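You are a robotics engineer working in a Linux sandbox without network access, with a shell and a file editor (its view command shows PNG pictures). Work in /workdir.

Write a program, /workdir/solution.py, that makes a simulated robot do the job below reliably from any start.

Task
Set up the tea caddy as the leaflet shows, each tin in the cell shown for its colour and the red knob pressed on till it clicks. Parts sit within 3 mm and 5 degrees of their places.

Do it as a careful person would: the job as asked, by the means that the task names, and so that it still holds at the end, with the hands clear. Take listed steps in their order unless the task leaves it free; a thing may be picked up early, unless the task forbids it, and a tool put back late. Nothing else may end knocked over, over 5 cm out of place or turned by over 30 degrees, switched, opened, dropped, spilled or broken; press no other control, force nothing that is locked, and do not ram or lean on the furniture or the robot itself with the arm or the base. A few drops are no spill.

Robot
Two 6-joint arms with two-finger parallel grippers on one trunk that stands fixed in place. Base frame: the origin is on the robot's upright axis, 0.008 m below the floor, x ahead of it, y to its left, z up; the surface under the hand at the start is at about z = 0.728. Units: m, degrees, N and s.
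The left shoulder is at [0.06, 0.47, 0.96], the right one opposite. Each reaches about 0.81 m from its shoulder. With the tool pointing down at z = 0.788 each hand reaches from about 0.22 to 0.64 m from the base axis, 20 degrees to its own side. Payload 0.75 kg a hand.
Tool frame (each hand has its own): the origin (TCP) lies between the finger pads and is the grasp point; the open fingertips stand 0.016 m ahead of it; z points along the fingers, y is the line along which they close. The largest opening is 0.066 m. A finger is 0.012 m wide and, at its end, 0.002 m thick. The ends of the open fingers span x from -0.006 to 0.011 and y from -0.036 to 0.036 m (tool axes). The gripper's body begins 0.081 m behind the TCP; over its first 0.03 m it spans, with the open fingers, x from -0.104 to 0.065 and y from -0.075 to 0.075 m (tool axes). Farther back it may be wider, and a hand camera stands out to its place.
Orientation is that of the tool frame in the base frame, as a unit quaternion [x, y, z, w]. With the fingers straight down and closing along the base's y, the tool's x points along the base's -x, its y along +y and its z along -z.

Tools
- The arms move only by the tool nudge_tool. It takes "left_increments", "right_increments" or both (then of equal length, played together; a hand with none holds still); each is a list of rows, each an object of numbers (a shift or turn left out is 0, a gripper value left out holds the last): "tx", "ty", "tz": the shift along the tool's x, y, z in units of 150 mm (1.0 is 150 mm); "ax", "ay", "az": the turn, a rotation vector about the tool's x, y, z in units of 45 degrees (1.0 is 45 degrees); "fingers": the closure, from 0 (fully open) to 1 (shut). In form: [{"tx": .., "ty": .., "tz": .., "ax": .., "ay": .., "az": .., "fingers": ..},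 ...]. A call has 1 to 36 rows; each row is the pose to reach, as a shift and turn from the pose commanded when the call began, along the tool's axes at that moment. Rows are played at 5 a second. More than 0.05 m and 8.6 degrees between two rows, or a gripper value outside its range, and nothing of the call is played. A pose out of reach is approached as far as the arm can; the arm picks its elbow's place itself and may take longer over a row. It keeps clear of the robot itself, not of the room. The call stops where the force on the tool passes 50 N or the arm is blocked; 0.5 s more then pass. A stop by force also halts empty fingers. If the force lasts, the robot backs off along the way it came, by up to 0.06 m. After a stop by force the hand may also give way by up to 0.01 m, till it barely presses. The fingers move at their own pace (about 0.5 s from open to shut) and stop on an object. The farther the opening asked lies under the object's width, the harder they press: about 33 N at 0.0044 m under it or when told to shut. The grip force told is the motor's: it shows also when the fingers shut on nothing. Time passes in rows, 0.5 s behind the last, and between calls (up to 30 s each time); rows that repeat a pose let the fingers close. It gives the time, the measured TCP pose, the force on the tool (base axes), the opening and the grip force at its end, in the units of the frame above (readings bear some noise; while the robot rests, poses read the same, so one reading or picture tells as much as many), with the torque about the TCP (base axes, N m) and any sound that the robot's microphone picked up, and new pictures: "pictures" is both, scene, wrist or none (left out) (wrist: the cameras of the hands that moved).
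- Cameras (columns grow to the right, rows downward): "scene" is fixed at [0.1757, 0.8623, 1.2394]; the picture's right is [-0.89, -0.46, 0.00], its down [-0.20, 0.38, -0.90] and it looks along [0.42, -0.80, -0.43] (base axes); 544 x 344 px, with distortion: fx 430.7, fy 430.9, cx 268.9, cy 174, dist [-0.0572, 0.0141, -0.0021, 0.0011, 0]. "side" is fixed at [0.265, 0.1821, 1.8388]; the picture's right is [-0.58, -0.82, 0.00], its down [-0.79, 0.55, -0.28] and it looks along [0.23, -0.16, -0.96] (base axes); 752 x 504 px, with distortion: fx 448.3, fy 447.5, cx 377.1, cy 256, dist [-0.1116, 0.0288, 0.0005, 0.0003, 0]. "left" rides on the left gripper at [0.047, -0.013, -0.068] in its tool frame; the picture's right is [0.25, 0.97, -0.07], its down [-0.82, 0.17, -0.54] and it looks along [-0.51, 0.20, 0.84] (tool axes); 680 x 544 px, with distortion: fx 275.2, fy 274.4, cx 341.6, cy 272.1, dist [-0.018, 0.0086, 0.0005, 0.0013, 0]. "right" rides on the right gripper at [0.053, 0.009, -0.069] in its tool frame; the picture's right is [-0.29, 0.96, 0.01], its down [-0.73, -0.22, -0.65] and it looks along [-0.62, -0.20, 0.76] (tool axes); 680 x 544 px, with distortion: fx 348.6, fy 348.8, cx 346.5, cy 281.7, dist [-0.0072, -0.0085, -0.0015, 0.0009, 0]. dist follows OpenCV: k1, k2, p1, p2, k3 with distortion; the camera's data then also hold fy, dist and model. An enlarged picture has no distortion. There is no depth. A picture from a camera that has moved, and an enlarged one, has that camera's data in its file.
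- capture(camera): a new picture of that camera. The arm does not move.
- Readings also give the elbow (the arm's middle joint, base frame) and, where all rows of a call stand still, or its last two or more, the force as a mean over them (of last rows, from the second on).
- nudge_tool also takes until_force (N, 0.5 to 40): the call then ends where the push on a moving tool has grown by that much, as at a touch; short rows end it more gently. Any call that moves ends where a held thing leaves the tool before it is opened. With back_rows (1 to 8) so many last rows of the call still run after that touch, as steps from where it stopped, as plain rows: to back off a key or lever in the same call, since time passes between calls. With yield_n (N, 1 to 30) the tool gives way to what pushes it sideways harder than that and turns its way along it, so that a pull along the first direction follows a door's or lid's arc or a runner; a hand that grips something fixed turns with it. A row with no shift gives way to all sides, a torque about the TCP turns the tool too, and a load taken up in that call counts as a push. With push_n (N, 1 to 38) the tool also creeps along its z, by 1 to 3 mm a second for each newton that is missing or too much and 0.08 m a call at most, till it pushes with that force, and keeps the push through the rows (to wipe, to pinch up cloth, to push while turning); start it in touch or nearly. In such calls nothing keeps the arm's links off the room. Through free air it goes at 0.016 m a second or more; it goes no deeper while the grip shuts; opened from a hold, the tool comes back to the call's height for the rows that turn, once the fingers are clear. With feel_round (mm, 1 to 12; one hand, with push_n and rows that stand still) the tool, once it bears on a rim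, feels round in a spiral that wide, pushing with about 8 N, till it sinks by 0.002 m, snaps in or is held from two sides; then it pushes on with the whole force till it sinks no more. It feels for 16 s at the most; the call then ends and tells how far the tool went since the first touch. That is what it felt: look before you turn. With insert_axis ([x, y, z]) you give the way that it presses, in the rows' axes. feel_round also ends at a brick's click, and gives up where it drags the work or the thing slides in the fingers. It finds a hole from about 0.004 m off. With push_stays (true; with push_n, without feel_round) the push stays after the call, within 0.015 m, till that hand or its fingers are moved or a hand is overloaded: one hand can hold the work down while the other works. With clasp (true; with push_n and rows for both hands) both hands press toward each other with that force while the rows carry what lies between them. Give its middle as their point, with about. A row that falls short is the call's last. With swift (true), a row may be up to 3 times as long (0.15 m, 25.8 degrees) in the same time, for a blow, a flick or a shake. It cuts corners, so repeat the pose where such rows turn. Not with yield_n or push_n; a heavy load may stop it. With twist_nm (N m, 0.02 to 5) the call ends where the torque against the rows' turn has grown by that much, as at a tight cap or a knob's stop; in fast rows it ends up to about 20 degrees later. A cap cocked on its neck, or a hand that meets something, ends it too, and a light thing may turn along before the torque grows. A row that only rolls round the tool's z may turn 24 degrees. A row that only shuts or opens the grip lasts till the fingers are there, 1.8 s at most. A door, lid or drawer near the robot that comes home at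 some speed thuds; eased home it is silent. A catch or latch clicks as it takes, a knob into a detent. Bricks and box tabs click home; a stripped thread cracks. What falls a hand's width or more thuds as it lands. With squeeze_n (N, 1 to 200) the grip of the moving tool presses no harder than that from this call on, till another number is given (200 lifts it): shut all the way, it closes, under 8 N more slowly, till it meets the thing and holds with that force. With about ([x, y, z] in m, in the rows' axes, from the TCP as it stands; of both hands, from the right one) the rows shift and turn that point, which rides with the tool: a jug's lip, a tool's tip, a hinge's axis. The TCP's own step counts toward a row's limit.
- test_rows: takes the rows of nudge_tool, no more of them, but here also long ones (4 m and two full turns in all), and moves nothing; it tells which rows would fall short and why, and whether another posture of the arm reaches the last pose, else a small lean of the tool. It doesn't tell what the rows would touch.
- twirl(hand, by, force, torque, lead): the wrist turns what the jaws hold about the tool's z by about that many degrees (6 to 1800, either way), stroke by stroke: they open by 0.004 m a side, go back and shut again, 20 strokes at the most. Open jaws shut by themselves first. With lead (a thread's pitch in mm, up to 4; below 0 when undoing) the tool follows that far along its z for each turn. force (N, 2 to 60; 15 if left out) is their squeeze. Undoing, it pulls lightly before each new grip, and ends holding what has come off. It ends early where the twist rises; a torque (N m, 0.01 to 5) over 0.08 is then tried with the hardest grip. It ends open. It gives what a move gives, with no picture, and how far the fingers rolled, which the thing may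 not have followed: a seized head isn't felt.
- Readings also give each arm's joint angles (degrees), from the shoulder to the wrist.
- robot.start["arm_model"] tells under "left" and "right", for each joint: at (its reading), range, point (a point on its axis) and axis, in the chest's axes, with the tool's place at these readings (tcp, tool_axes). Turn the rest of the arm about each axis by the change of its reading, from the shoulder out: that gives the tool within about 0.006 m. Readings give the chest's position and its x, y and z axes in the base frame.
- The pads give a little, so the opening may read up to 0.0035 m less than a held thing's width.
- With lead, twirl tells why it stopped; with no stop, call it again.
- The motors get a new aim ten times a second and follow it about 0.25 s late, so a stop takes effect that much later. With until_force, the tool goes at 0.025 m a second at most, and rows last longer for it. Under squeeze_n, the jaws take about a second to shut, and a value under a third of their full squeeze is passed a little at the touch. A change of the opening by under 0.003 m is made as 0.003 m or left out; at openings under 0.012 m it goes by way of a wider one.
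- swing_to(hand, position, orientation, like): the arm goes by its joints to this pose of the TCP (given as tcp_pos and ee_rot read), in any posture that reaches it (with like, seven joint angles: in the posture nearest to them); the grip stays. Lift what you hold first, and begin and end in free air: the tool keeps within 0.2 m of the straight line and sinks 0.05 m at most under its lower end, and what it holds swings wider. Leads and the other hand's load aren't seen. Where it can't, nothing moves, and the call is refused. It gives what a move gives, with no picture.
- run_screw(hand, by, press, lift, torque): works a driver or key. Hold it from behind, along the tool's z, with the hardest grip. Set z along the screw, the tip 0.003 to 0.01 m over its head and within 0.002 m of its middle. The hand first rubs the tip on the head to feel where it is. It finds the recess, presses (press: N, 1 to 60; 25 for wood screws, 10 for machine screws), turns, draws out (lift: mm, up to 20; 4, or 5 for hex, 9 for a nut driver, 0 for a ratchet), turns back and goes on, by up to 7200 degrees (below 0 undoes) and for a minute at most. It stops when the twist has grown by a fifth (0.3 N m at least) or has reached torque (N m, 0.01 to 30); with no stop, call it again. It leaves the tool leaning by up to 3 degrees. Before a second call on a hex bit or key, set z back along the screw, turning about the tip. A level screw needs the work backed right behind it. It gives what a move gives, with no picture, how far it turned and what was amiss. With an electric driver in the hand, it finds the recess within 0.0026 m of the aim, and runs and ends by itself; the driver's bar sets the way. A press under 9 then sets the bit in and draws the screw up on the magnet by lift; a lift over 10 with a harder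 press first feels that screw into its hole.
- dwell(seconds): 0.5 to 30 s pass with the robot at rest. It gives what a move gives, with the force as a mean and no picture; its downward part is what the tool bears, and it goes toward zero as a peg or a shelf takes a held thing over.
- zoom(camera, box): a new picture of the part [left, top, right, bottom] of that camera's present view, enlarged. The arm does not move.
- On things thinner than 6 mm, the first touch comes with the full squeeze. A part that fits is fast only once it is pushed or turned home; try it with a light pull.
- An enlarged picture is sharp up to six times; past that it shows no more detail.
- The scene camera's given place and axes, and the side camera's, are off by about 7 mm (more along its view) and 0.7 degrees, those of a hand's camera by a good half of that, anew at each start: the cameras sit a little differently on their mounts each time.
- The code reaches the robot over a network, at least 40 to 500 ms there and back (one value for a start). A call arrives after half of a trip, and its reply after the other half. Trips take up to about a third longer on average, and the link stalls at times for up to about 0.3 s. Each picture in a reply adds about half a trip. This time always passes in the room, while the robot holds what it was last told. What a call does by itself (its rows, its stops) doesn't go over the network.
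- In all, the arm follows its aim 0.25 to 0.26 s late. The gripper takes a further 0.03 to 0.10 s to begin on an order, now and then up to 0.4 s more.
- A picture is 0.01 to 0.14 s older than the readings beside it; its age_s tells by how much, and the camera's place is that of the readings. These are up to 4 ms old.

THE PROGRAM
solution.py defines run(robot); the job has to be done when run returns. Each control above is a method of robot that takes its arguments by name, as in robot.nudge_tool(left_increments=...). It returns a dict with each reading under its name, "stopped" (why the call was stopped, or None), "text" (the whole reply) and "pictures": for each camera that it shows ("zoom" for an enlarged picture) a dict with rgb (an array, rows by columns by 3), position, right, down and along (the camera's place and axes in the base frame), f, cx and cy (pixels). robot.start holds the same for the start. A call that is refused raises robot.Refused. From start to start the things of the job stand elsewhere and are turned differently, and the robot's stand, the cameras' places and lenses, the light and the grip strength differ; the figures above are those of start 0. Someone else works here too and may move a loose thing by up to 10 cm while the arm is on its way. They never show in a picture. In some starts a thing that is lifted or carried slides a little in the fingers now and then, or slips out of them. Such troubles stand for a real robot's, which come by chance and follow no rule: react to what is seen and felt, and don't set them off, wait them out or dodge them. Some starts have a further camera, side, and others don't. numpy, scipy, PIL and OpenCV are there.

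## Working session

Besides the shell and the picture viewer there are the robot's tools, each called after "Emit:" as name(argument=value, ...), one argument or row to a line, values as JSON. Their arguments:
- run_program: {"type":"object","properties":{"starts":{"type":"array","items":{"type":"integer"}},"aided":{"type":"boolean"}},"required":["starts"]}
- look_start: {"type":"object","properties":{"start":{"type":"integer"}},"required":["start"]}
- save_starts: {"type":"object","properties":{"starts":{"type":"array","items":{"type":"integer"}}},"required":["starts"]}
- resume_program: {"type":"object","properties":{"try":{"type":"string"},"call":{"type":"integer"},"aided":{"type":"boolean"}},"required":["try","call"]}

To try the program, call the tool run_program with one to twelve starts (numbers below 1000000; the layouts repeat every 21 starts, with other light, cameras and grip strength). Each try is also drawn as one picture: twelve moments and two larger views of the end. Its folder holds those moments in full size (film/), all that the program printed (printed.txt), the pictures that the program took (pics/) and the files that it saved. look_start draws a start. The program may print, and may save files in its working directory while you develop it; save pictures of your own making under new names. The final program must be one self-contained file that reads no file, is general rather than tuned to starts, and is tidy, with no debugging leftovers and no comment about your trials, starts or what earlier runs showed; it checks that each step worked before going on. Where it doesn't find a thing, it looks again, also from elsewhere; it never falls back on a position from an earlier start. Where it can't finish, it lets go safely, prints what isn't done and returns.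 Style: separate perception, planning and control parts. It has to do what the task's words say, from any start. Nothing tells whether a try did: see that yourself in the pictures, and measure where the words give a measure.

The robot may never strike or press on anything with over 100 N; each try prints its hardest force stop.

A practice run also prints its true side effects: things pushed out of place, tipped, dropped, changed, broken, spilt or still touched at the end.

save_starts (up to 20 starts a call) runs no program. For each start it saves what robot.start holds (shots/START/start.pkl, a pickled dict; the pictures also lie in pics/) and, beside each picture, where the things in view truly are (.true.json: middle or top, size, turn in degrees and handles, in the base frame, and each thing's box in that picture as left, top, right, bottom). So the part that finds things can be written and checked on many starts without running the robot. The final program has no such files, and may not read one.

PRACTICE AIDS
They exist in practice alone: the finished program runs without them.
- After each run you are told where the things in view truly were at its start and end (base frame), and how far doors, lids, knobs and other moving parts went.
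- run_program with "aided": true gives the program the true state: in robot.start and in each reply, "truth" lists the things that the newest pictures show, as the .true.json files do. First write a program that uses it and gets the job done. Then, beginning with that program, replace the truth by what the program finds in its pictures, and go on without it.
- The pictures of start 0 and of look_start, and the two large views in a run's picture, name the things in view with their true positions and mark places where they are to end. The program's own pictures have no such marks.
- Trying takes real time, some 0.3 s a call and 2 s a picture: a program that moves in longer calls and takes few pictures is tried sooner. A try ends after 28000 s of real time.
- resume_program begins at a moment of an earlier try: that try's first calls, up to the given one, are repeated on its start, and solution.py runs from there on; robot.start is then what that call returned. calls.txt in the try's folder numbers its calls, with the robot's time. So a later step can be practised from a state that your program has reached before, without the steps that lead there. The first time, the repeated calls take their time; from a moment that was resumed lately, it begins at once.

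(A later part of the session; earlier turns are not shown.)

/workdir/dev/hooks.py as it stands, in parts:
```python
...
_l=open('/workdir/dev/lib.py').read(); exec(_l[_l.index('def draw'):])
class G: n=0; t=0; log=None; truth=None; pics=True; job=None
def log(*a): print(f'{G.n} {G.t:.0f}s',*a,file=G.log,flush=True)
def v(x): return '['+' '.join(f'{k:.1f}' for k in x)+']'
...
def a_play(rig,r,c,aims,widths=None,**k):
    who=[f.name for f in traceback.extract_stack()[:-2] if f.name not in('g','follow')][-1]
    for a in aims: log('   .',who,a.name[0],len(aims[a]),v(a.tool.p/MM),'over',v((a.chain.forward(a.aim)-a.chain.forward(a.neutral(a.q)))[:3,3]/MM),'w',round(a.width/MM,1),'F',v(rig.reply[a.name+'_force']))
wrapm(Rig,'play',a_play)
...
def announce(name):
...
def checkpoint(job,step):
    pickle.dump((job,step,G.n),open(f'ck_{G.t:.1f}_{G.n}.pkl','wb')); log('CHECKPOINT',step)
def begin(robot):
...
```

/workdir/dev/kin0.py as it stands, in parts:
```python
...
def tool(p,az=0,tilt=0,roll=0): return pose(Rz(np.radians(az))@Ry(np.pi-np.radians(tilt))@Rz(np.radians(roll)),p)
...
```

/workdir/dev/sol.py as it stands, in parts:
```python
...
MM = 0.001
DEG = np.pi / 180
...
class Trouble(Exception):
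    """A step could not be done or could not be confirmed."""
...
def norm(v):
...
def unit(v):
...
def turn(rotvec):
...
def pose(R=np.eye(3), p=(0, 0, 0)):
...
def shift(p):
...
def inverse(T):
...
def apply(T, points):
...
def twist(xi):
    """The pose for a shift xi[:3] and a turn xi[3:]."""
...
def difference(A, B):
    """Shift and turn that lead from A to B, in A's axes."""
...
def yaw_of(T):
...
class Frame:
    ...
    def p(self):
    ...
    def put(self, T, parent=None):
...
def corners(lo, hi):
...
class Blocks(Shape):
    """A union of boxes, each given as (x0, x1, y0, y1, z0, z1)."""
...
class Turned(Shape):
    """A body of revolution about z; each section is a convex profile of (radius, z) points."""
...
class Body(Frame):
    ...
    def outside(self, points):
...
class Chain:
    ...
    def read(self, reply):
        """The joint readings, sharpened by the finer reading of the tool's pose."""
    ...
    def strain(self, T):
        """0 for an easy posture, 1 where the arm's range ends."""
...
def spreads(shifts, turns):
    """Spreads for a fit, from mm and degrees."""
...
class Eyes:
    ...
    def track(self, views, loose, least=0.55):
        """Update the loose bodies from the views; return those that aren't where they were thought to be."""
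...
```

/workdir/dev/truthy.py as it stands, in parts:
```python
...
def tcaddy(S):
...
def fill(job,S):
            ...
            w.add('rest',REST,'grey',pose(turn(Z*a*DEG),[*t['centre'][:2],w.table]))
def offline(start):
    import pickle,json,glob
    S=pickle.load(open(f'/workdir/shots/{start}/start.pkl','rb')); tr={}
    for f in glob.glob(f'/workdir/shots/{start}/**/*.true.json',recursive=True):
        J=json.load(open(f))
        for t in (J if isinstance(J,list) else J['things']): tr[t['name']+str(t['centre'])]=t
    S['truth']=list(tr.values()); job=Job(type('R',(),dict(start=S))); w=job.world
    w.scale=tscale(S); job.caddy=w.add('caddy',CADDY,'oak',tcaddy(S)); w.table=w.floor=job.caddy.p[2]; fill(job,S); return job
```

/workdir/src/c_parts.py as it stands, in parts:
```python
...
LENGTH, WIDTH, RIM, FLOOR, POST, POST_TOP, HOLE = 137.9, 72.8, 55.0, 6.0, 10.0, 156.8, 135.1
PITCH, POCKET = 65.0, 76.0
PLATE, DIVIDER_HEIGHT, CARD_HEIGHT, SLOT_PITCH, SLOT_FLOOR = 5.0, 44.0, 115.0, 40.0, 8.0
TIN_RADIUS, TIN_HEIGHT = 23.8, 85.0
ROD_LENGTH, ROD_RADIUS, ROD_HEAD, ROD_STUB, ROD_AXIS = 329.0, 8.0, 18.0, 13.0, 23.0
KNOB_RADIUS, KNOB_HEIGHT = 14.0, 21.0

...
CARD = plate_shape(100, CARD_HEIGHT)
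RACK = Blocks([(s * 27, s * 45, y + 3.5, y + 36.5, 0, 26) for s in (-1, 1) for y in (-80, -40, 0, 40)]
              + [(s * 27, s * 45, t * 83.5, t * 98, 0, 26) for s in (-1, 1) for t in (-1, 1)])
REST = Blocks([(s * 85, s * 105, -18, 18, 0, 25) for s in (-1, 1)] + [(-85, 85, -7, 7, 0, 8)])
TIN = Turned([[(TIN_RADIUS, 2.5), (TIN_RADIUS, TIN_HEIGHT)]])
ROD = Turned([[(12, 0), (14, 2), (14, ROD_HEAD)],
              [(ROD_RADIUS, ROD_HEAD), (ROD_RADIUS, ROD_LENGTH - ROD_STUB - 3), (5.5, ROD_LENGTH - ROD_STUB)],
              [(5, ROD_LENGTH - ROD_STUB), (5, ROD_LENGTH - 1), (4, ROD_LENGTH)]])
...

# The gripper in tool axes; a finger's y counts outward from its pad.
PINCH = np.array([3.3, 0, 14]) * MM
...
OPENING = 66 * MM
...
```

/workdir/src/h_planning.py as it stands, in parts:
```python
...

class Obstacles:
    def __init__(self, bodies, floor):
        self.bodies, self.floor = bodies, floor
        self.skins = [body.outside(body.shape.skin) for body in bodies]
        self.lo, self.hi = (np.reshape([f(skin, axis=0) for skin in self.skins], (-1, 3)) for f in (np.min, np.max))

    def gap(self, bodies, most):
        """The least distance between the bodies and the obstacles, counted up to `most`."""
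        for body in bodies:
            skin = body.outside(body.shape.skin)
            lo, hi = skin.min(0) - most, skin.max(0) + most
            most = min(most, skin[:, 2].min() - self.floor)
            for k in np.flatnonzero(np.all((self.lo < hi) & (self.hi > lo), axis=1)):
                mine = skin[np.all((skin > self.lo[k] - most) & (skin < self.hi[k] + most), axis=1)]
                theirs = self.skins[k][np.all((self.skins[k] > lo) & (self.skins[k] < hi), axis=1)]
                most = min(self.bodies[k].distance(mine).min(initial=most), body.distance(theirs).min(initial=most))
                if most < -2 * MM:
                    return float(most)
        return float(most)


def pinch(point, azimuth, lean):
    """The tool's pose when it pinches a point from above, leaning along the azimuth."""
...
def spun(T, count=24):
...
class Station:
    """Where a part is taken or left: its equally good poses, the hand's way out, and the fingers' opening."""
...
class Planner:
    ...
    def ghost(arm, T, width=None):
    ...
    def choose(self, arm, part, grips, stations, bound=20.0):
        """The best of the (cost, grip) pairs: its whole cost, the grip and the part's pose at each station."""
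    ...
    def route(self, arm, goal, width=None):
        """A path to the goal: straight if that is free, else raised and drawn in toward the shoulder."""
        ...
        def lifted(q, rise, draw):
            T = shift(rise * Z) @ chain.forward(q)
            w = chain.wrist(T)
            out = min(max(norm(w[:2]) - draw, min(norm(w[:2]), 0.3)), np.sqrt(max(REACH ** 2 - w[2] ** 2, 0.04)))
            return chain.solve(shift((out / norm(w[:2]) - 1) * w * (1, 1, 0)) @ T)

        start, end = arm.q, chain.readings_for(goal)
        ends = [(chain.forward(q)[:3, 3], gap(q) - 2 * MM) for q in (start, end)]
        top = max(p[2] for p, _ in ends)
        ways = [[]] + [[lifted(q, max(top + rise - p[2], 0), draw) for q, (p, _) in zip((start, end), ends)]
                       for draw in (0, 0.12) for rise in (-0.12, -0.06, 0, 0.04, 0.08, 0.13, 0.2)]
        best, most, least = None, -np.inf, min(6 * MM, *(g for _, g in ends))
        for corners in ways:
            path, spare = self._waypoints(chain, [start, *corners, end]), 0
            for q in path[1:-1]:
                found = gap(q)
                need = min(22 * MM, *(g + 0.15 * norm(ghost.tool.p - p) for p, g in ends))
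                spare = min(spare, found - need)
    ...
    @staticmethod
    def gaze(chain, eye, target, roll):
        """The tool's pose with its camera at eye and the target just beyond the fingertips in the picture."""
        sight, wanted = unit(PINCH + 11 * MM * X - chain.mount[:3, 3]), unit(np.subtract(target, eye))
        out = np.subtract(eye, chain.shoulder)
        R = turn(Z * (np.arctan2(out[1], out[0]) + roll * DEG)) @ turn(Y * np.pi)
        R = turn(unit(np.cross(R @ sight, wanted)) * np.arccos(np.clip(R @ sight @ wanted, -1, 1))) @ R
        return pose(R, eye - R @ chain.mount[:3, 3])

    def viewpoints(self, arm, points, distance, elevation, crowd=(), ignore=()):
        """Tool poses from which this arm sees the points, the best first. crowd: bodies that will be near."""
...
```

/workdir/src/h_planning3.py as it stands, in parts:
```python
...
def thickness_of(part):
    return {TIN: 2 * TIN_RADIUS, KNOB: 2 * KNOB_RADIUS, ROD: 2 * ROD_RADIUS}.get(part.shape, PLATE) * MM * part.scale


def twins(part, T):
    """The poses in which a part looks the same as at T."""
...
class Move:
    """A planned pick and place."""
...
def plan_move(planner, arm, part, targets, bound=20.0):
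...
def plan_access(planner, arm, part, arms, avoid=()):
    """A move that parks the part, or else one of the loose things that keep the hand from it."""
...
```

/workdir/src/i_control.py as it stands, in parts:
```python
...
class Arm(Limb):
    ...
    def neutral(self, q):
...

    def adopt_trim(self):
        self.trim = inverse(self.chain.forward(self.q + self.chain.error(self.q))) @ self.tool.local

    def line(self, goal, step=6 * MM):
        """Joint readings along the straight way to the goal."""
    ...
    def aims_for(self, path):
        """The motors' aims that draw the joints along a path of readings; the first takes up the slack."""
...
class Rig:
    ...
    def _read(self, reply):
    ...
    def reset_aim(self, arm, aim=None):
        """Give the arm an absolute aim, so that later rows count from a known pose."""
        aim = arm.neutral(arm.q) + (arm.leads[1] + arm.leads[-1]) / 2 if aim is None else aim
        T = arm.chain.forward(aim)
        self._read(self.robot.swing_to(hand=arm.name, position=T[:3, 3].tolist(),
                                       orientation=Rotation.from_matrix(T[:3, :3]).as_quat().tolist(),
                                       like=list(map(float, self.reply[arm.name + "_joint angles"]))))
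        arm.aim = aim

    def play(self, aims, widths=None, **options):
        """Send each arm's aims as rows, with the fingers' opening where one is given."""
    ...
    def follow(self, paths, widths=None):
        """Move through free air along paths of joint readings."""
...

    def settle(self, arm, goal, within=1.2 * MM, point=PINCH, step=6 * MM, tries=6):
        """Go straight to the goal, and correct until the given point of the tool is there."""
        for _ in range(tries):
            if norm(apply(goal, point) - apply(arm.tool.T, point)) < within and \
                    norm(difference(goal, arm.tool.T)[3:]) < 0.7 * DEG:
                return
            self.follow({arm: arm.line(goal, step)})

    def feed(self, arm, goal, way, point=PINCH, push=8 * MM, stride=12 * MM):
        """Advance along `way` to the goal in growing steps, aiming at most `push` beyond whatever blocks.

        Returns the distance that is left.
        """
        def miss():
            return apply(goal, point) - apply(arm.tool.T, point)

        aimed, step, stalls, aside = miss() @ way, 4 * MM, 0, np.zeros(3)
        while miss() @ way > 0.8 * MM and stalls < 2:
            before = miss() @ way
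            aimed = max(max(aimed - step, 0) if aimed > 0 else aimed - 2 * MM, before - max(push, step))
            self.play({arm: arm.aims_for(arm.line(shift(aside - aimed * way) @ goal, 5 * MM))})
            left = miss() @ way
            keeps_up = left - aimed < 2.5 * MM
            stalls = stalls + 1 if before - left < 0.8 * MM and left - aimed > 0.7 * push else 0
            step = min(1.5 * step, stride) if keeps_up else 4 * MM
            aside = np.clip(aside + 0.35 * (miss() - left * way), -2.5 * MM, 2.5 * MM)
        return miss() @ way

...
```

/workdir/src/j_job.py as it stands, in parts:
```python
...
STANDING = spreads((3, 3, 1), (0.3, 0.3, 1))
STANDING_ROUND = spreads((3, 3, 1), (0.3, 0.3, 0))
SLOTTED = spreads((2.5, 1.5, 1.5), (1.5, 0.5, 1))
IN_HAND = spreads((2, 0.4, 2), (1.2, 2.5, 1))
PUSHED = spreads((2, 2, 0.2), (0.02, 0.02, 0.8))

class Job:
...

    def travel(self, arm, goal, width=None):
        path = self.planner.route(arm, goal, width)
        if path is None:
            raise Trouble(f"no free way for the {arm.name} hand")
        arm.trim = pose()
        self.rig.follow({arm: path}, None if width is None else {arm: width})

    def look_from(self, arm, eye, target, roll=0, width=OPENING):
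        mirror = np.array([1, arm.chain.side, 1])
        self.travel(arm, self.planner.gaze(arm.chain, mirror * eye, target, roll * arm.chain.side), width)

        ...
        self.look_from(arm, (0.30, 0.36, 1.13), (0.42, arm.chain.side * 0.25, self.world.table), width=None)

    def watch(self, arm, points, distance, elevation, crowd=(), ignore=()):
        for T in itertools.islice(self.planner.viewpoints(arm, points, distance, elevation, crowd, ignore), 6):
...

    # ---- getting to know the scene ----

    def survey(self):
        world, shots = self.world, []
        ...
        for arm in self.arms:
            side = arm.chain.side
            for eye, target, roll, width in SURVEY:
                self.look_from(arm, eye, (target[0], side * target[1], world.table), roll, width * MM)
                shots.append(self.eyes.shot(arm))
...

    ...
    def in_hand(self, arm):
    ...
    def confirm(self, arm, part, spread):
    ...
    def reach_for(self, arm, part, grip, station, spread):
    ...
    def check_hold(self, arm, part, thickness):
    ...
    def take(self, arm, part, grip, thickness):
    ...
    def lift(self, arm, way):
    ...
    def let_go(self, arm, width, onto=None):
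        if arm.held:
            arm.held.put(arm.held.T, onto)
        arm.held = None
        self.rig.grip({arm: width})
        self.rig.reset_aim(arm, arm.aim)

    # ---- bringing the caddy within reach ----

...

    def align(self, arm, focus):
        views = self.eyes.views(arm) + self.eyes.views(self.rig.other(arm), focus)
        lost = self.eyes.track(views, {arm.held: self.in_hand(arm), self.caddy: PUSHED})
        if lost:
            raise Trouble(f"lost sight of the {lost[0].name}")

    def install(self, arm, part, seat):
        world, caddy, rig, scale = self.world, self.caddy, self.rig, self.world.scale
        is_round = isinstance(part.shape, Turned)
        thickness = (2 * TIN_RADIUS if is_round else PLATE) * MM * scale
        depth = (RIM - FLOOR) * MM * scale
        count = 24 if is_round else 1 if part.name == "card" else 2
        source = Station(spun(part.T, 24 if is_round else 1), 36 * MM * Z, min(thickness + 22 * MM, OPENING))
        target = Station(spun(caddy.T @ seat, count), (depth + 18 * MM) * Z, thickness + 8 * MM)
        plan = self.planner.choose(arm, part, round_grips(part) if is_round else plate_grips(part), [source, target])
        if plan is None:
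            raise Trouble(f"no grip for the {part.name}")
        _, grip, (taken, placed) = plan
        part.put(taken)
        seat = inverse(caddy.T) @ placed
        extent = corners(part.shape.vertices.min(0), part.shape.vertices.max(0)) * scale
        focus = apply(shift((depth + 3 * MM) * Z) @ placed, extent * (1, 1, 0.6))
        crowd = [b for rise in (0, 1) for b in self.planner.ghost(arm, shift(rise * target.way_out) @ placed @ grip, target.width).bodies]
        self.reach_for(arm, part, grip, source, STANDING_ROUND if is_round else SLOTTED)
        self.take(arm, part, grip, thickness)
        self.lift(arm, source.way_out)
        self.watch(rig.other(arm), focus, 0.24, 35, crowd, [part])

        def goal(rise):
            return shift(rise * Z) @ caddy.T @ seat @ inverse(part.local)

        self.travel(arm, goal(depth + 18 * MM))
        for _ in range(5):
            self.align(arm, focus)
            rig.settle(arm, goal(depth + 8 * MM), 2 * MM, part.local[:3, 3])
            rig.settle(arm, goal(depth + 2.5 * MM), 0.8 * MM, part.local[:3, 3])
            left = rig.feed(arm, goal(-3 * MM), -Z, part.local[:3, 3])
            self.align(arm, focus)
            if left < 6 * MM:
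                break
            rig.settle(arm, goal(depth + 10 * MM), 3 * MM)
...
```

View /workdir/v/a.jpg

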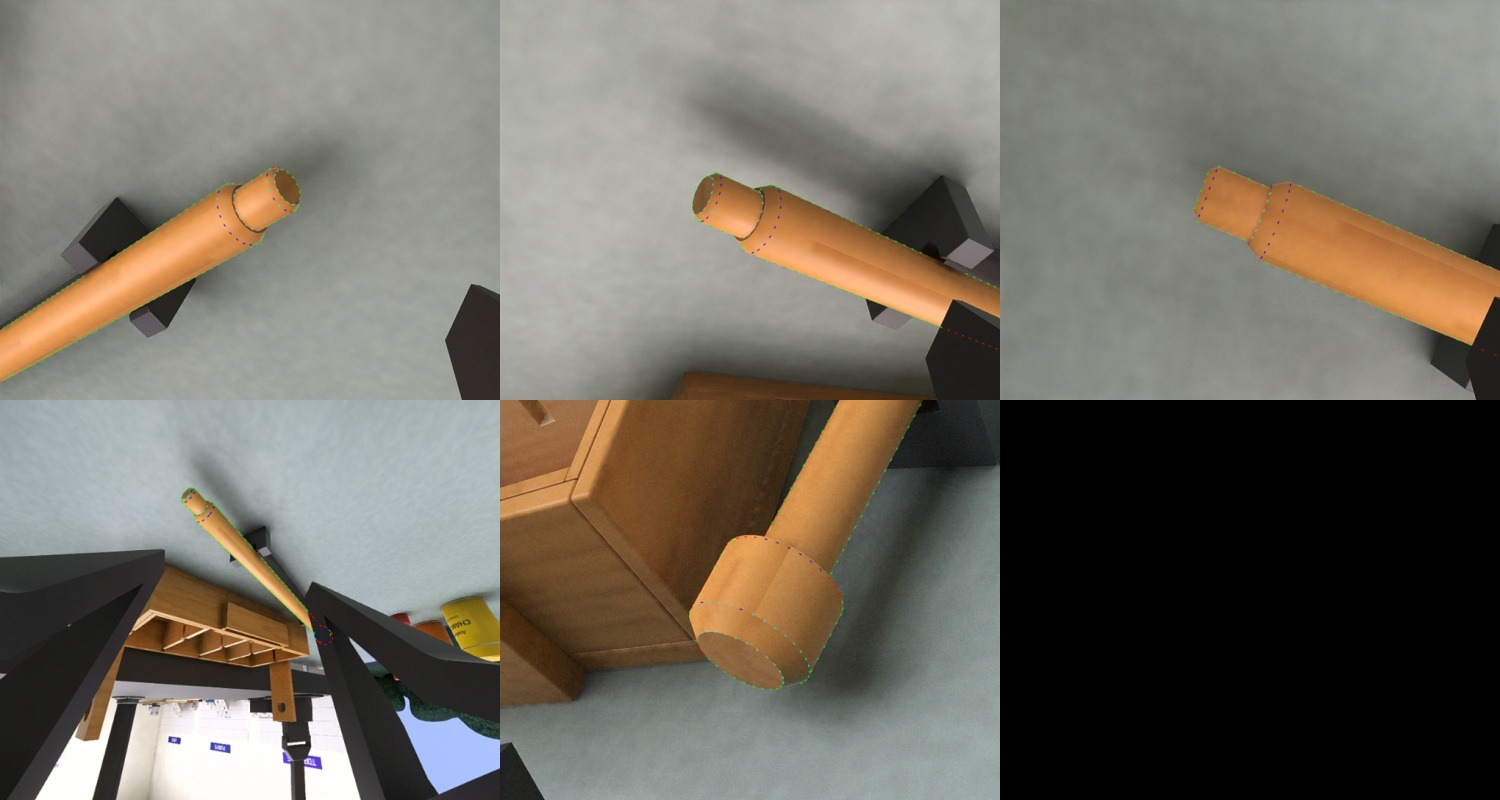

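```bash
cd /workdir && cat > dev/ed.py <<'E'
def sub(f,a,b,n=1):
    f='/workdir/'+f; s=open(f).read(); assert a in s,(f,a); open(f,'w').write(s.replace(a,b) if n==0 else s.replace(a,b,n))
def cut(f,a,b,new=''):
    f='/workdir/'+f; s=open(f).read(); i=s.index(a); j=len(s) if b is None else s.index(b,i); open(f,'w').write(s[:i]+new+s[j:])
def app(f,s): open('/workdir/'+f,'a').write(s)
E
python3 - <<'E'
from dev.ed import *
f='src/c_parts.py'
cut(f,'RACK = Blocks','TIN = Turned','''RACK = Blocks([(s * 29, s * 41, max(y + 3, -99), min(y + 37, 99), SLOT_FLOOR, 28) for s in (-1, 1) for y in range(-120, 81, 40)]
              + [(s * 29, s * 41, -99, 99, 0, SLOT_FLOOR) for s in (-1, 1)]
              + [(-29, 29, s * 87, s * 99, 0, SLOT_FLOOR) for s in (-1, 1)])
REST = Blocks([(s * 85, s * 97, -18, 18, 0, 16) for s in (-1, 1)] + [(-85, 85, -6, 6, 0, 5)]
              + [(s * 85, s * 97, t * 9, t * 18, 16, 24) for s in (-1, 1) for t in (-1, 1)])
''')
cut(f,'ROD = Turned','# The gripper','''ROD = Turned([[(10, 0), (14, 4), (14, ROD_HEAD)],
              [(ROD_RADIUS, ROD_HEAD), (ROD_RADIUS, ROD_LENGTH - ROD_STUB - 3), (6, ROD_LENGTH - ROD_STUB)],
              [(5.5, ROD_LENGTH - ROD_STUB), (5.5, ROD_LENGTH - 1.5), (4.2, ROD_LENGTH)]])
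KNOB = Turned([[(KNOB_RADIUS, 0), (KNOB_RADIUS, KNOB_HEIGHT - 4), (10, KNOB_HEIGHT)]], spacing=2.0)

''')
sub(f,'329.0, 8.0, 18.0, 13.0, 23.0','329.0, 8.0, 20.0, 12.0, 25.0'); sub(f,'14.0, 21.0','14.0, 21.8')

f='src/h_planning.py'
sub(f,'''        top = max(p[2] for p, _ in ends)
''','''        if ends[1][1] < -3 * MM:
            return None
        top = max(p[2] for p, _ in ends)
''')
app('src/h_planning3.py','''

def plan_slide(planner, arm, rack, goal):
    """A grip on one of the rack's rails by which it can be slid to the goal."""
    grips = [((lean / 35) ** 2 + abs(y) / 100, pinch(np.array([x, y, 16]) * MM * rack.scale, azimuth, lean))
             for x in (-35, 35) for y in (-60, -20, 20, 60) for azimuth in (90, 270) for lean in range(-56, 57, 8)]
    stations = [Station([T], 45 * MM * Z, 30 * MM, [b for b in planner.world.things if b.parent is rack and T is goal])
                for T in (rack.T, goal)]
    plan = planner.choose(arm, rack, grips, stations)
    if plan is None:
        raise Trouble("no grip on the rack")
    return Move(arm, rack, stations, plan)


def nearer_rack(planner, arm, rack, plate, target):
    """The nearest pose of the rack from which the hand can take this plate."""
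    stand = rack.T
    for far in np.arange(0.02, 0.15, 0.01):
        goal = shift(far * unit((arm.chain.shoulder - plate.p) * (1, 1, 0))) @ stand
        rack.put(goal)
        move = plan_move(planner, arm, plate, [target], 8)
        easy = move and arm.chain.strain(shift(move.source.way_out) @ move.poses[0] @ move.grip) < 0.8
        rack.put(stand)
        if easy:
            return goal
    raise Trouble(f"no grip for the {plate.name}")
''')
sub('src/h_planning3.py','ROD: 2 * ROD_RADIUS}','ROD: 2 * ROD_RADIUS, RACK: 12}')

f='src/i_control.py'
cut(f,'    def settle','    def feed','''    def settle(self, arm, goal, within=1.2 * MM, points=PINCH, step=6 * MM, tries=6):
        """Go straight to the goal, and correct until the given points of the tool are there."""
        for _ in range(tries):
            if np.linalg.norm(apply(goal, points) - apply(arm.tool.T, points), axis=-1).max() < within and \\
                    norm(difference(goal, arm.tool.T)[3:]) < 0.8 * DEG:
                return
            self.follow({arm: arm.line(goal, step)})

''')
sub(f,'push=8 * MM','push=6 * MM')
app(f,'''
    def relax(self, *arms):
        """Stop pressing: bring the aim back to where the joints stand."""
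        self.play({arm: list(np.linspace(arm.aim, arm.slack_aim(), 4)[1:]) for arm in arms})
''')
sub(f,'aim = arm.neutral(arm.q) + (arm.leads[1] + arm.leads[-1]) / 2 if','aim = arm.slack_aim() if')
sub(f,'    def adopt_trim','''    def slack_aim(self):
        return self.neutral(self.q) + (self.leads[1] + self.leads[-1]) / 2

    def adopt_trim''')

f='src/j_job.py'
cut(f,'    def travel','    def look_from','''    def travel(self, arm, goal, width=None, make_way=True):
        path, other = self.planner.route(arm, goal, width), self.rig.other(arm)
        if path is None and make_way and not other.held:
            self.retire(other, make_way=False)
            path = self.planner.route(arm, goal, width)
        if path is None:
            raise Trouble(f"no free way for the {arm.name} hand")
        arm.trim = pose()
        self.rig.follow({arm: path}, None if width is None else {arm: width})

''')
cut(f,'    def look_from','    # ---- getting','''    def look_from(self, arm, eye, target, roll=0, width=OPENING, make_way=True):
        """Aim the camera at a spot on the table; places are those for the left arm, mirrored for the right."""
        mirror = np.array([1, arm.chain.side, 1])
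        T = self.planner.gaze(arm.chain, mirror * eye, mirror * (*target, self.world.table), roll * arm.chain.side)
        self.travel(arm, T, width, make_way)

    def retire(self, arm, make_way=True):
        self.look_from(arm, (0.30, 0.36, 1.13), (0.42, 0.25), 0, None, make_way)

    def watch(self, arm, points, distance, elevation, crowd=(), ignore=()):
        for T in itertools.islice(self.planner.viewpoints(arm, points, distance, elevation, crowd, ignore), 12):
            if self.planner.route(arm, T, OPENING) is not None:
                return self.travel(arm, T, OPENING)
        raise Trouble(f"no viewpoint for the {arm.name} camera")

''')
sub(f,'''            side = arm.chain.side
''','')
sub(f,'(target[0], side * target[1], world.table), roll','target, roll')
sub(f,'''        if arm.held:
            arm.held.put(arm.held.T, onto)
''','''        if arm.held:
            self.rig.relax(arm)
            arm.held.put(arm.held.T, onto)
''')
sub(f,'    # ---- bringing the caddy','''    def pick(self, move):
        arm, part = move.arm, move.part
        part.put(move.poses[0], part.parent)
        self.reach_for(arm, part, move.grip, move.source, RESTING.get(part.shape, SLOTTED))
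        self.take(arm, part, move.grip, thickness_of(part))
        self.lift(arm, move.source.way_out)
        self.check_hold(arm, part, thickness_of(part))

    def park(self, move):
        """Stand a tin or the knob on a free spot."""
        arm, part = move.arm, move.part
        self.pick(move)
        self.travel(arm, shift(move.target.way_out) @ move.poses[-1] @ inverse(part.local))
        self.check_hold(arm, part, thickness_of(part))
        self.confirm(arm, part, self.in_hand(arm))
        goal = move.poses[-1] @ inverse(part.local)
        self.rig.settle(arm, shift(6 * MM * Z) @ goal, 3 * MM)
        self.rig.feed(arm, shift(-4 * MM * Z) @ goal, -Z, push=4 * MM)
        self.let_go(arm, move.target.width)
        part.put(shift((*part.p[:2], self.world.table)))
        self.lift(arm, move.target.way_out)
        self.confirm(arm, part, STANDING_ROUND)

    def slide_rack(self, goal):
        arm, rack = self.left, self.world.named("rack")
        move = plan_slide(self.planner, arm, rack, goal)
        self.reach_for(arm, rack, move.grip, move.source, STANDING)
        self.take(arm, rack, move.grip, thickness_of(rack))
        self.rig.play({arm: arm.aims_for(arm.line(goal @ inverse(rack.local), 3 * MM))})
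        self.let_go(arm, move.target.width)
        rack.put(pose(turn(Z * yaw_of(rack.T)), (*rack.p[:2], goal[2, 3])))
        self.lift(arm, move.target.way_out)
        self.confirm(arm, rack, STANDING)

    # ---- bringing the caddy''')
sub(f,'''PUSHED =''','''RESTING = {TIN: STANDING_ROUND, KNOB: STANDING_ROUND, ROD: spreads(3, (1, 1, 0))}
SEATED = spreads((0.8, 0.6, 2.5), (0.5, 1.5, 0.4))
PUSHED =''')
cut(f,'    def align',None,'''    def align(self, arm, focus):
        """Measure where the held part and the caddy are, with both cameras."""
        self.check_hold(arm, arm.held, thickness_of(arm.held))
        views = self.eyes.views(arm) + self.eyes.views(self.rig.other(arm), focus)
        lost = self.eyes.track(views, {arm.held: self.in_hand(arm), self.caddy: PUSHED})
        if lost:
            raise Trouble(f"lost sight of the {lost[0].name}")

    def bring_over(self, move, focus):
        """Fetch a part and hold it over its place, with the other hand's camera on the focus points."""
        arm, target = move.arm, move.target
        self.pick(move)
        self.travel(arm, shift(target.way_out) @ move.poses[-1] @ inverse(move.part.local))
        crowd = arm.bodies + self.planner.ghost(arm, move.poses[-1] @ move.grip, target.width).bodies
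        self.watch(self.rig.other(arm), focus, 0.24, 35, crowd, [move.part])

    def leave_seated(self, move, seat, spread):
        """Let go, back off and return how far the part sits from its seat, in the seat's axes."""
        arm, part = move.arm, move.part
        self.let_go(arm, move.target.width, self.caddy)
        self.lift(arm, 45 * MM * Z)
        part.local = seat
        views = self.eyes.views(arm) + self.eyes.views(self.rig.other(arm), part.outside(part.shape.vertices))
        if self.eyes.track(views, {part: spread, self.caddy: PUSHED}):
            raise Trouble(f"the {part.name} isn't in its place")
        return difference(seat, part.local)

    def slot_in(self, part, seat):
        """Lower a divider or the card into its grooves."""
        arm, caddy, rig = self.left, self.caddy, self.rig
        depth = (RIM - FLOOR) * MM * caddy.scale
        target = Station(twins(part, caddy.T @ seat), (depth + 18 * MM) * Z, thickness_of(part) + 8 * MM)
        move = plan_move(self.planner, arm, part, [target], 10)
        if move is None:
            self.slide_rack(nearer_rack(self.planner, arm, self.world.named("rack"), part, target))
            move = plan_move(self.planner, arm, part, [target])
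        seat = inverse(caddy.T) @ move.poses[-1]
        foot = np.outer((-1, 0, 1), X) * part.shape.vertices[:, 0].max() * part.scale
        focus = apply(move.poses[-1], np.vstack([foot + (depth + rise * MM) * Z for rise in (3, 25)]))
        self.bring_over(move, focus)

        def goal(rise):
            return shift(rise * Z) @ caddy.T @ seat @ inverse(part.local)

        self.align(arm, focus)
        for _ in range(6):
            rig.settle(arm, goal(depth + 7 * MM), 2 * MM, apply(part.local, foot))
            self.align(arm, focus)
            rig.settle(arm, goal(depth + 2.5 * MM), MM, apply(part.local, foot))
            if rig.feed(arm, goal(-2.5 * MM), -Z, part.local[:3, 3]) < 5.5 * MM:
                break
        else:
            raise Trouble(f"the {part.name} doesn't go in")
        off = self.leave_seated(move, seat, SEATED)
        if apply(twist(off), foot)[:, 2].max() > 2.5 * MM:
            raise Trouble(f"the {part.name} isn't down")

    def stand_in(self, tin, seat):
        """Stand a tin in the middle of its cell."""
        arm, caddy, rig = self.right, self.caddy, self.rig
        target = Station(spun(caddy.T @ seat), (TIN_HEIGHT * tin.scale + 20) * MM * Z, thickness_of(tin) + 8 * MM)
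        for bound in (4, 8, 12, 20, 20):
            move = plan_move(self.planner, arm, tin, [target], bound)
            if move:
                break
            self.park(plan_access(self.planner, arm, tin, [arm]))
        else:
            raise Trouble(f"no grip for the {tin.name}")
        seat = inverse(caddy.T) @ move.poses[-1]
        focus = apply(move.poses[-1], corners((-18, -18, 55), (18, 18, TIN_HEIGHT)) * MM * tin.scale)
        self.bring_over(move, focus)

        def goal(rise):
            return shift(rise * Z) @ caddy.T @ seat @ inverse(tin.local)

        self.align(arm, focus)
        for rise in (target.way_out[2] - 5 * MM, RIM * MM, 7 * MM):
            rig.settle(arm, goal(rise), 2.5 * MM, tin.local[:3, 3])
        self.align(arm, focus)
        for within in (0.9, 1.0, 1.2, 1.4, 1.6):
            rig.settle(arm, goal(3.5 * MM), within * MM, tin.local[:3, 3])
            rig.feed(arm, goal(-1.5 * MM), -Z, tin.local[:3, 3], push=3 * MM)
            if norm(difference(caddy.T @ seat, tin.T)[:2]) < (within + 0.2) * MM:
                break
        off = self.leave_seated(move, seat, spreads((2, 2, 0.5), (0.2, 0.2, 0)))
        if norm(off[:2]) > 2.2 * MM:
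            raise Trouble(f"the {tin.name} stands off the middle of its cell")
''')
sub('src/h_planning.py','''

class Obstacles''','''
    def named(self, name):
        return next(body for body in self.things if body.name == name)


class Obstacles''')
sub('dev/truthy.py','def offline','''    for b in job.shorts+[job.long,job.card]: b.put(b.T,w.named('rack'))
def offline''')
sub('dev/hooks.py',"    for a in aims: log(","    for a in aims: G.forces.append((a.chain,a.q,a.aim,rig.reply[a.name+'_force'],rig.reply[a.name+'_wrist_torque']))\n    for a in aims: log(")
sub('dev/hooks.py',"class G: n=0;","class G: forces=[]; n=0;")
sub('dev/hooks.py',"log('CHECKPOINT',step)","log('CHECKPOINT',step); pickle.dump(G.forces,open('forces.pkl','wb'))")
E
python3 build.py; cat > dev/live.py <<'E'
from hooks import *
for n in ['survey','carry_caddy','slot_in','stand_in','park','slide_rack','watch','take','let_go']: announce(n)
ORDER='orange purple white black red green yellow teal'.split()
def run(robot):
    P,job,step=begin(robot); S=robot.start
    def full():
        T={}
        for c in('side','scene'):
            for t in P.capture(camera=c)['truth']: T[t['name']+str(t['centre'])]=t
        return dict(truth=list(T.values()))
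    sol.find_caddy=lambda shots,w: tcaddy(S)
    def things(job,shots): F=full(); fill(job,F); pickle.dump((shots,F,S['pictures']),open('shots.pkl','wb'))
    sol.find_things=things
    def inst(f,part,*seat):
        s=job.seat(*seat)
        try: f(part,s)
        except Trouble as e:
            if part.parent is not job.caddy: raise
            print('!',e)
        d=inverse(s)@part.local; print(part.name[:5],G.n,v(d[:3,3]/MM),end='; ')
    steps=[job.survey,job.carry_caddy]+[lambda k=k:inst(job.slot_in,sorted([b for b in job.shorts if b.parent is not job.caddy],key=lambda b:b.p[0])[0],(1-k)*PITCH,0,1) for k in range(3)]
    steps+=[lambda:inst(job.slot_in,job.long,0,0),lambda:inst(job.slot_in,job.card,0,POCKET)]
    steps+=[lambda k=k:inst(job.stand_in,job.tins[ORDER[k]],(k%4-1.5)*PITCH,(.5-k//4)*PITCH) for k in range(8)]
    try:
        for k in range(step,len(steps)):
            steps[k](); job.rig._read(P.dwell(seconds=.5)); checkpoint(job,k+1)
    except Exception: log(traceback.format_exc()); print(traceback.format_exc()[-200:])
E
cd dev; python3 t7.py 1 2 3 5 6 10 14 17 18 19 | cut -d'|' -f1
```

```text
1534 lines
1 2.4/16 0.5/0 1.4/24 6.2/0 NONE[0.67 0.34 0.73] 
2 2.6/8 0.6/0 2.6/24 2.4/0 0.5/0 
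3 3.2/8 0.8/8 1.3/16 2.6/8 0.5/8 
5 2.3/8 0.6/0 2.3/24 1.8/0 0.6/0 
6 1.8/16 0.7/0 2.0/16 2.3/8 0.1/0 
10 2.2/8 0.6/0 2.4/16 1.8/0 0.1/0 
14 1.9/16 0.7/8 1.9/16 2.5/8 0.1/0 
17 1.8/24 0.6/0 2.6/24 1.5/0 0.2/8 
18 2.3/8 0.5/0 2.9/24 1.9/0 3.1/48 
19 3.0/8 0.8/8 1.9/16 2.8/8 0.1/0 
```

Emit:
run_program(
  starts=[0,5,8,11],
  aided=true,
)

```text
start 0: the program ran to its end; ended at 132 s after 85 calls; force stops 0; side effects: tea short0 is still touched; picture: runs/018_start0/film.png
truly, at the start (base frame, m): tea caddy middle [0.593, -0.031, 0.812], turned -86.0 degrees; short divider middle [0.392, 0.352, 0.76], turned -93.0 degrees; short divider middle [0.435, 0.35, 0.76], turned -93.0 degrees; short divider middle [0.477, 0.348, 0.76], turned -93.0 degrees; long divider middle [0.52, 0.346, 0.76], turned -93.0 degrees; tea menu card middle [0.562, 0.344, 0.798], turned -93.0 degrees; assam tea tin middle [0.436, -0.408, 0.774], turned -80.0 degrees; green tea tin middle [0.694, -0.243, 0.774], turned -101.0 degrees; chamomile tea tin middle [0.569, -0.23, 0.774], turned -109.0 degrees; mint tea tin middle [0.544, -0.38, 0.774], turned -92.0 degrees; rooibos tea tin middle [0.514, -0.31, 0.774], turned -72.0 degrees; berry tea tin middle [0.353, -0.251, 0.774], turned -64.0 degrees; jasmine tea tin middle [0.63, -0.431, 0.774], turned -91.0 degrees; chai tea tin middle [0.68, -0.339, 0.774], turned -92.0 degrees; caddy handle middle [0.407, 0.02, 0.754], turned 167.0 degrees; handle knob middle [0.484, -0.215, 0.739], turned -127.0 degrees
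truly, at the end (base frame, m): tea caddy middle [0.27, 0.019, 0.812], turned -90.0 degrees; short divider middle [0.264, -0.051, 0.817], turned 180.0 degrees; short divider middle [0.434, 0.35, 0.76], turned -93.0 degrees; short divider middle [0.476, 0.348, 0.76], turned -93.0 degrees; long divider middle [0.519, 0.346, 0.76], turned -93.0 degrees; tea menu card middle [0.562, 0.344, 0.798], turned -93.0 degrees; assam tea tin middle [0.436, -0.408, 0.774], turned -80.0 degrees; green tea tin middle [0.694, -0.243, 0.774], turned -101.0 degrees; chamomile tea tin middle [0.569, -0.23, 0.774], turned -109.0 degrees; mint tea tin middle [0.544, -0.38, 0.774], turned -92.0 degrees; rooibos tea tin middle [0.514, -0.31, 0.774], turned -72.0 degrees; berry tea tin middle [0.353, -0.251, 0.774], turned -64.0 degrees; jasmine tea tin middle [0.63, -0.431, 0.774], turned -91.0 degrees; chai tea tin middle [0.68, -0.339, 0.774], turned -92.0 degrees; caddy handle middle [0.407, 0.02, 0.754], turned 167.0 degrees; handle knob middle [0.484, -0.215, 0.739], turned -127.0 degrees
, line 8, in <genexpr>
    def v(x): return '['+' '.join(f'{k:.1f}' for k in x)+']'
                                    ^^^^^^^
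TypeError: unsupported format string passed to numpy.ndarray.__format__

start 5: the program ran to its end; ended at 160 s after 84 calls; force stops 0; side effects: tea short0 is still touched; picture: runs/018_start5/film.png
truly, at the start (base frame, m): tea caddy middle [0.595, 0.037, 0.805], turned -85.0 degrees; short divider middle [0.477, 0.41, 0.756], turned -97.0 degrees; short divider middle [0.516, 0.405, 0.756], turned -97.0 degrees; short divider middle [0.556, 0.395, 0.756], turned -96.0 degrees; long divider middle [0.596, 0.392, 0.756], turned -98.0 degrees; tea menu card middle [0.636, 0.39, 0.792], turned -97.0 degrees; assam tea tin middle [0.576, -0.336, 0.768], turned -106.0 degrees; green tea tin middle [0.69, -0.16, 0.768], turned -83.0 degrees; chamomile tea tin middle [0.703, -0.347, 0.768], turned -98.0 degrees; mint tea tin middle [0.605, -0.151, 0.768], turned -124.0 degrees; rooibos tea tin middle [0.52, -0.19, 0.768], turned -90.0 degrees; berry tea tin middle [0.47, -0.251, 0.768], turned -32.0 degrees; jasmine tea tin middle [0.385, -0.266, 0.768], turned -161.0 degrees; chai tea tin middle [0.542, -0.263, 0.768], turned -109.0 degrees; caddy handle middle [0.432, 0.097, 0.75], turned -2.0 degrees; handle knob middle [0.397, -0.116, 0.736], turned -109.0 degrees
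truly, at the end (base frame, m): tea caddy middle [0.288, 0.023, 0.805], turned -90.0 degrees; short divider middle [0.283, -0.044, 0.81], turned 180.0 degrees; short divider middle [0.515, 0.405, 0.756], turned -97.0 degrees; short divider middle [0.554, 0.395, 0.756], turned -97.0 degrees; long divider middle [0.594, 0.392, 0.756], turned -98.0 degrees; tea menu card middle [0.634, 0.39, 0.792], turned -97.0 degrees; assam tea tin middle [0.576, -0.336, 0.768], turned -106.0 degrees; green tea tin middle [0.69, -0.16, 0.768], turned -83.0 degrees; chamomile tea tin middle [0.703, -0.347, 0.768], turned -98.0 degrees; mint tea tin middle [0.605, -0.151, 0.768], turned -124.0 degrees; rooibos tea tin middle [0.52, -0.19, 0.768], turned -90.0 degrees; berry tea tin middle [0.47, -0.251, 0.768], turned -32.0 degrees; jasmine tea tin middle [0.385, -0.266, 0.768], turned -161.0 degrees; chai tea tin middle [0.542, -0.263, 0.768], turned -109.0 degrees; caddy handle middle [0.432, 0.097, 0.75], turned -2.0 degrees; handle knob middle [0.397, -0.116, 0.736], turned -109.0 degrees
, line 8, in <genexpr>
    def v(x): return '['+' '.join(f'{k:.1f}' for k in x)+']'
                                    ^^^^^^^
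TypeError: unsupported format string passed to numpy.ndarray.__format__

start 8: the program ran to its end; ended at 133 s after 88 calls; force stops 0; side effects: tea short0 is still touched; picture: runs/018_start8/film.png
truly, at the start (base frame, m): tea caddy middle [0.622, 0.097, 0.792], turned -103.0 degrees; short divider middle [0.49, 0.427, 0.742], turned -106.0 degrees; short divider middle [0.53, 0.42, 0.742], turned -106.0 degrees; short divider middle [0.57, 0.409, 0.742], turned -106.0 degrees; long divider middle [0.609, 0.397, 0.742], turned -106.0 degrees; tea menu card middle [0.648, 0.386, 0.779], turned -106.0 degrees; assam tea tin middle [0.635, -0.176, 0.755], turned -114.0 degrees; green tea tin middle [0.561, -0.371, 0.755], turned -126.0 degrees; chamomile tea tin middle [0.431, -0.365, 0.755], turned -81.0 degrees; mint tea tin middle [0.433, -0.249, 0.755], turned -101.0 degrees; rooibos tea tin middle [0.725, -0.152, 0.755], turned -72.0 degrees; berry tea tin middle [0.737, -0.247, 0.755], turned -76.0 degrees; jasmine tea tin middle [0.549, -0.249, 0.755], turned -123.0 degrees; chai tea tin middle [0.624, -0.247, 0.755], turned -89.0 degrees; caddy handle middle [0.468, 0.136, 0.736], turned 177.0 degrees; handle knob middle [0.57, -0.154, 0.722], turned -85.0 degrees
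truly, at the end (base frame, m): tea caddy middle [0.306, 0.0, 0.792], turned -90.0 degrees; short divider middle [0.301, -0.066, 0.798], turned 0.0 degrees; short divider middle [0.53, 0.42, 0.742], turned -106.0 degrees; short divider middle [0.57, 0.409, 0.742], turned -106.0 degrees; long divider middle [0.609, 0.397, 0.742], turned -106.0 degrees; tea menu card middle [0.648, 0.386, 0.779], turned -106.0 degrees; assam tea tin middle [0.635, -0.176, 0.755], turned -114.0 degrees; green tea tin middle [0.561, -0.371, 0.755], turned -126.0 degrees; chamomile tea tin middle [0.431, -0.365, 0.755], turned -81.0 degrees; mint tea tin middle [0.433, -0.249, 0.755], turned -101.0 degrees; rooibos tea tin middle [0.725, -0.152, 0.755], turned -72.0 degrees; berry tea tin middle [0.737, -0.247, 0.755], turned -76.0 degrees; jasmine tea tin middle [0.549, -0.249, 0.755], turned -123.0 degrees; chai tea tin middle [0.624, -0.247, 0.755], turned -89.0 degrees; caddy handle middle [0.468, 0.136, 0.736], turned 177.0 degrees; handle knob middle [0.57, -0.154, 0.722], turned -85.0 degrees
, line 8, in <genexpr>
    def v(x): return '['+' '.join(f'{k:.1f}' for k in x)+']'
                                    ^^^^^^^
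TypeError: unsupported format string passed to numpy.ndarray.__format__

start 11: the program ran to its end; ended at 146 s after 83 calls; force stops 0; side effects: tea short0 is still touched; picture: runs/018_start11/film.png
truly, at the start (base frame, m): tea caddy middle [0.617, 0.07, 0.802], turned -84.0 degrees; short divider middle [0.451, 0.394, 0.751], turned -63.0 degrees; short divider middle [0.488, 0.413, 0.751], turned -63.0 degrees; short divider middle [0.526, 0.433, 0.751], turned -63.0 degrees; long divider middle [0.564, 0.452, 0.751], turned -63.0 degrees; tea menu card middle [0.601, 0.472, 0.788], turned -63.0 degrees; assam tea tin middle [0.447, -0.298, 0.764], turned -131.0 degrees; green tea tin middle [0.653, -0.339, 0.764], turned -111.0 degrees; chamomile tea tin middle [0.753, -0.227, 0.764], turned -58.0 degrees; mint tea tin middle [0.379, -0.19, 0.764], turned -98.0 degrees; rooibos tea tin middle [0.585, -0.221, 0.764], turned -52.0 degrees; berry tea tin middle [0.693, -0.133, 0.764], turned -88.0 degrees; jasmine tea tin middle [0.662, -0.246, 0.764], turned -100.0 degrees; chai tea tin middle [0.544, -0.128, 0.764], turned -79.0 degrees; caddy handle middle [0.43, 0.054, 0.744], turned -159.0 degrees; handle knob middle [0.464, -0.196, 0.73], turned -116.0 degrees
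truly, at the end (base frame, m): tea caddy middle [0.278, -0.005, 0.802], turned -91.0 degrees; short divider middle [0.28, -0.074, 0.807], turned 179.0 degrees; short divider middle [0.488, 0.413, 0.751], turned -63.0 degrees; short divider middle [0.526, 0.433, 0.751], turned -63.0 degrees; long divider middle [0.564, 0.452, 0.751], turned -63.0 degrees; tea menu card middle [0.601, 0.472, 0.788], turned -63.0 degrees; assam tea tin middle [0.447, -0.298, 0.764], turned -131.0 degrees; green tea tin middle [0.653, -0.339, 0.764], turned -111.0 degrees; chamomile tea tin middle [0.753, -0.227, 0.764], turned -58.0 degrees; mint tea tin middle [0.379, -0.19, 0.764], turned -98.0 degrees; rooibos tea tin middle [0.585, -0.221, 0.764], turned -52.0 degrees; berry tea tin middle [0.693, -0.133, 0.764], turned -88.0 degrees; jasmine tea tin middle [0.662, -0.246, 0.764], turned -100.0 degrees; chai tea tin middle [0.544, -0.128, 0.764], turned -79.0 degrees; caddy handle middle [0.43, 0.054, 0.744], turned -159.0 degrees; handle knob middle [0.464, -0.196, 0.73], turned -116.0 degrees
, line 8, in <genexpr>
    def v(x): return '['+' '.join(f'{k:.1f}' for k in x)+']'
                                    ^^^^^^^
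TypeError: unsupported format string passed to numpy.ndarray.__format__
```

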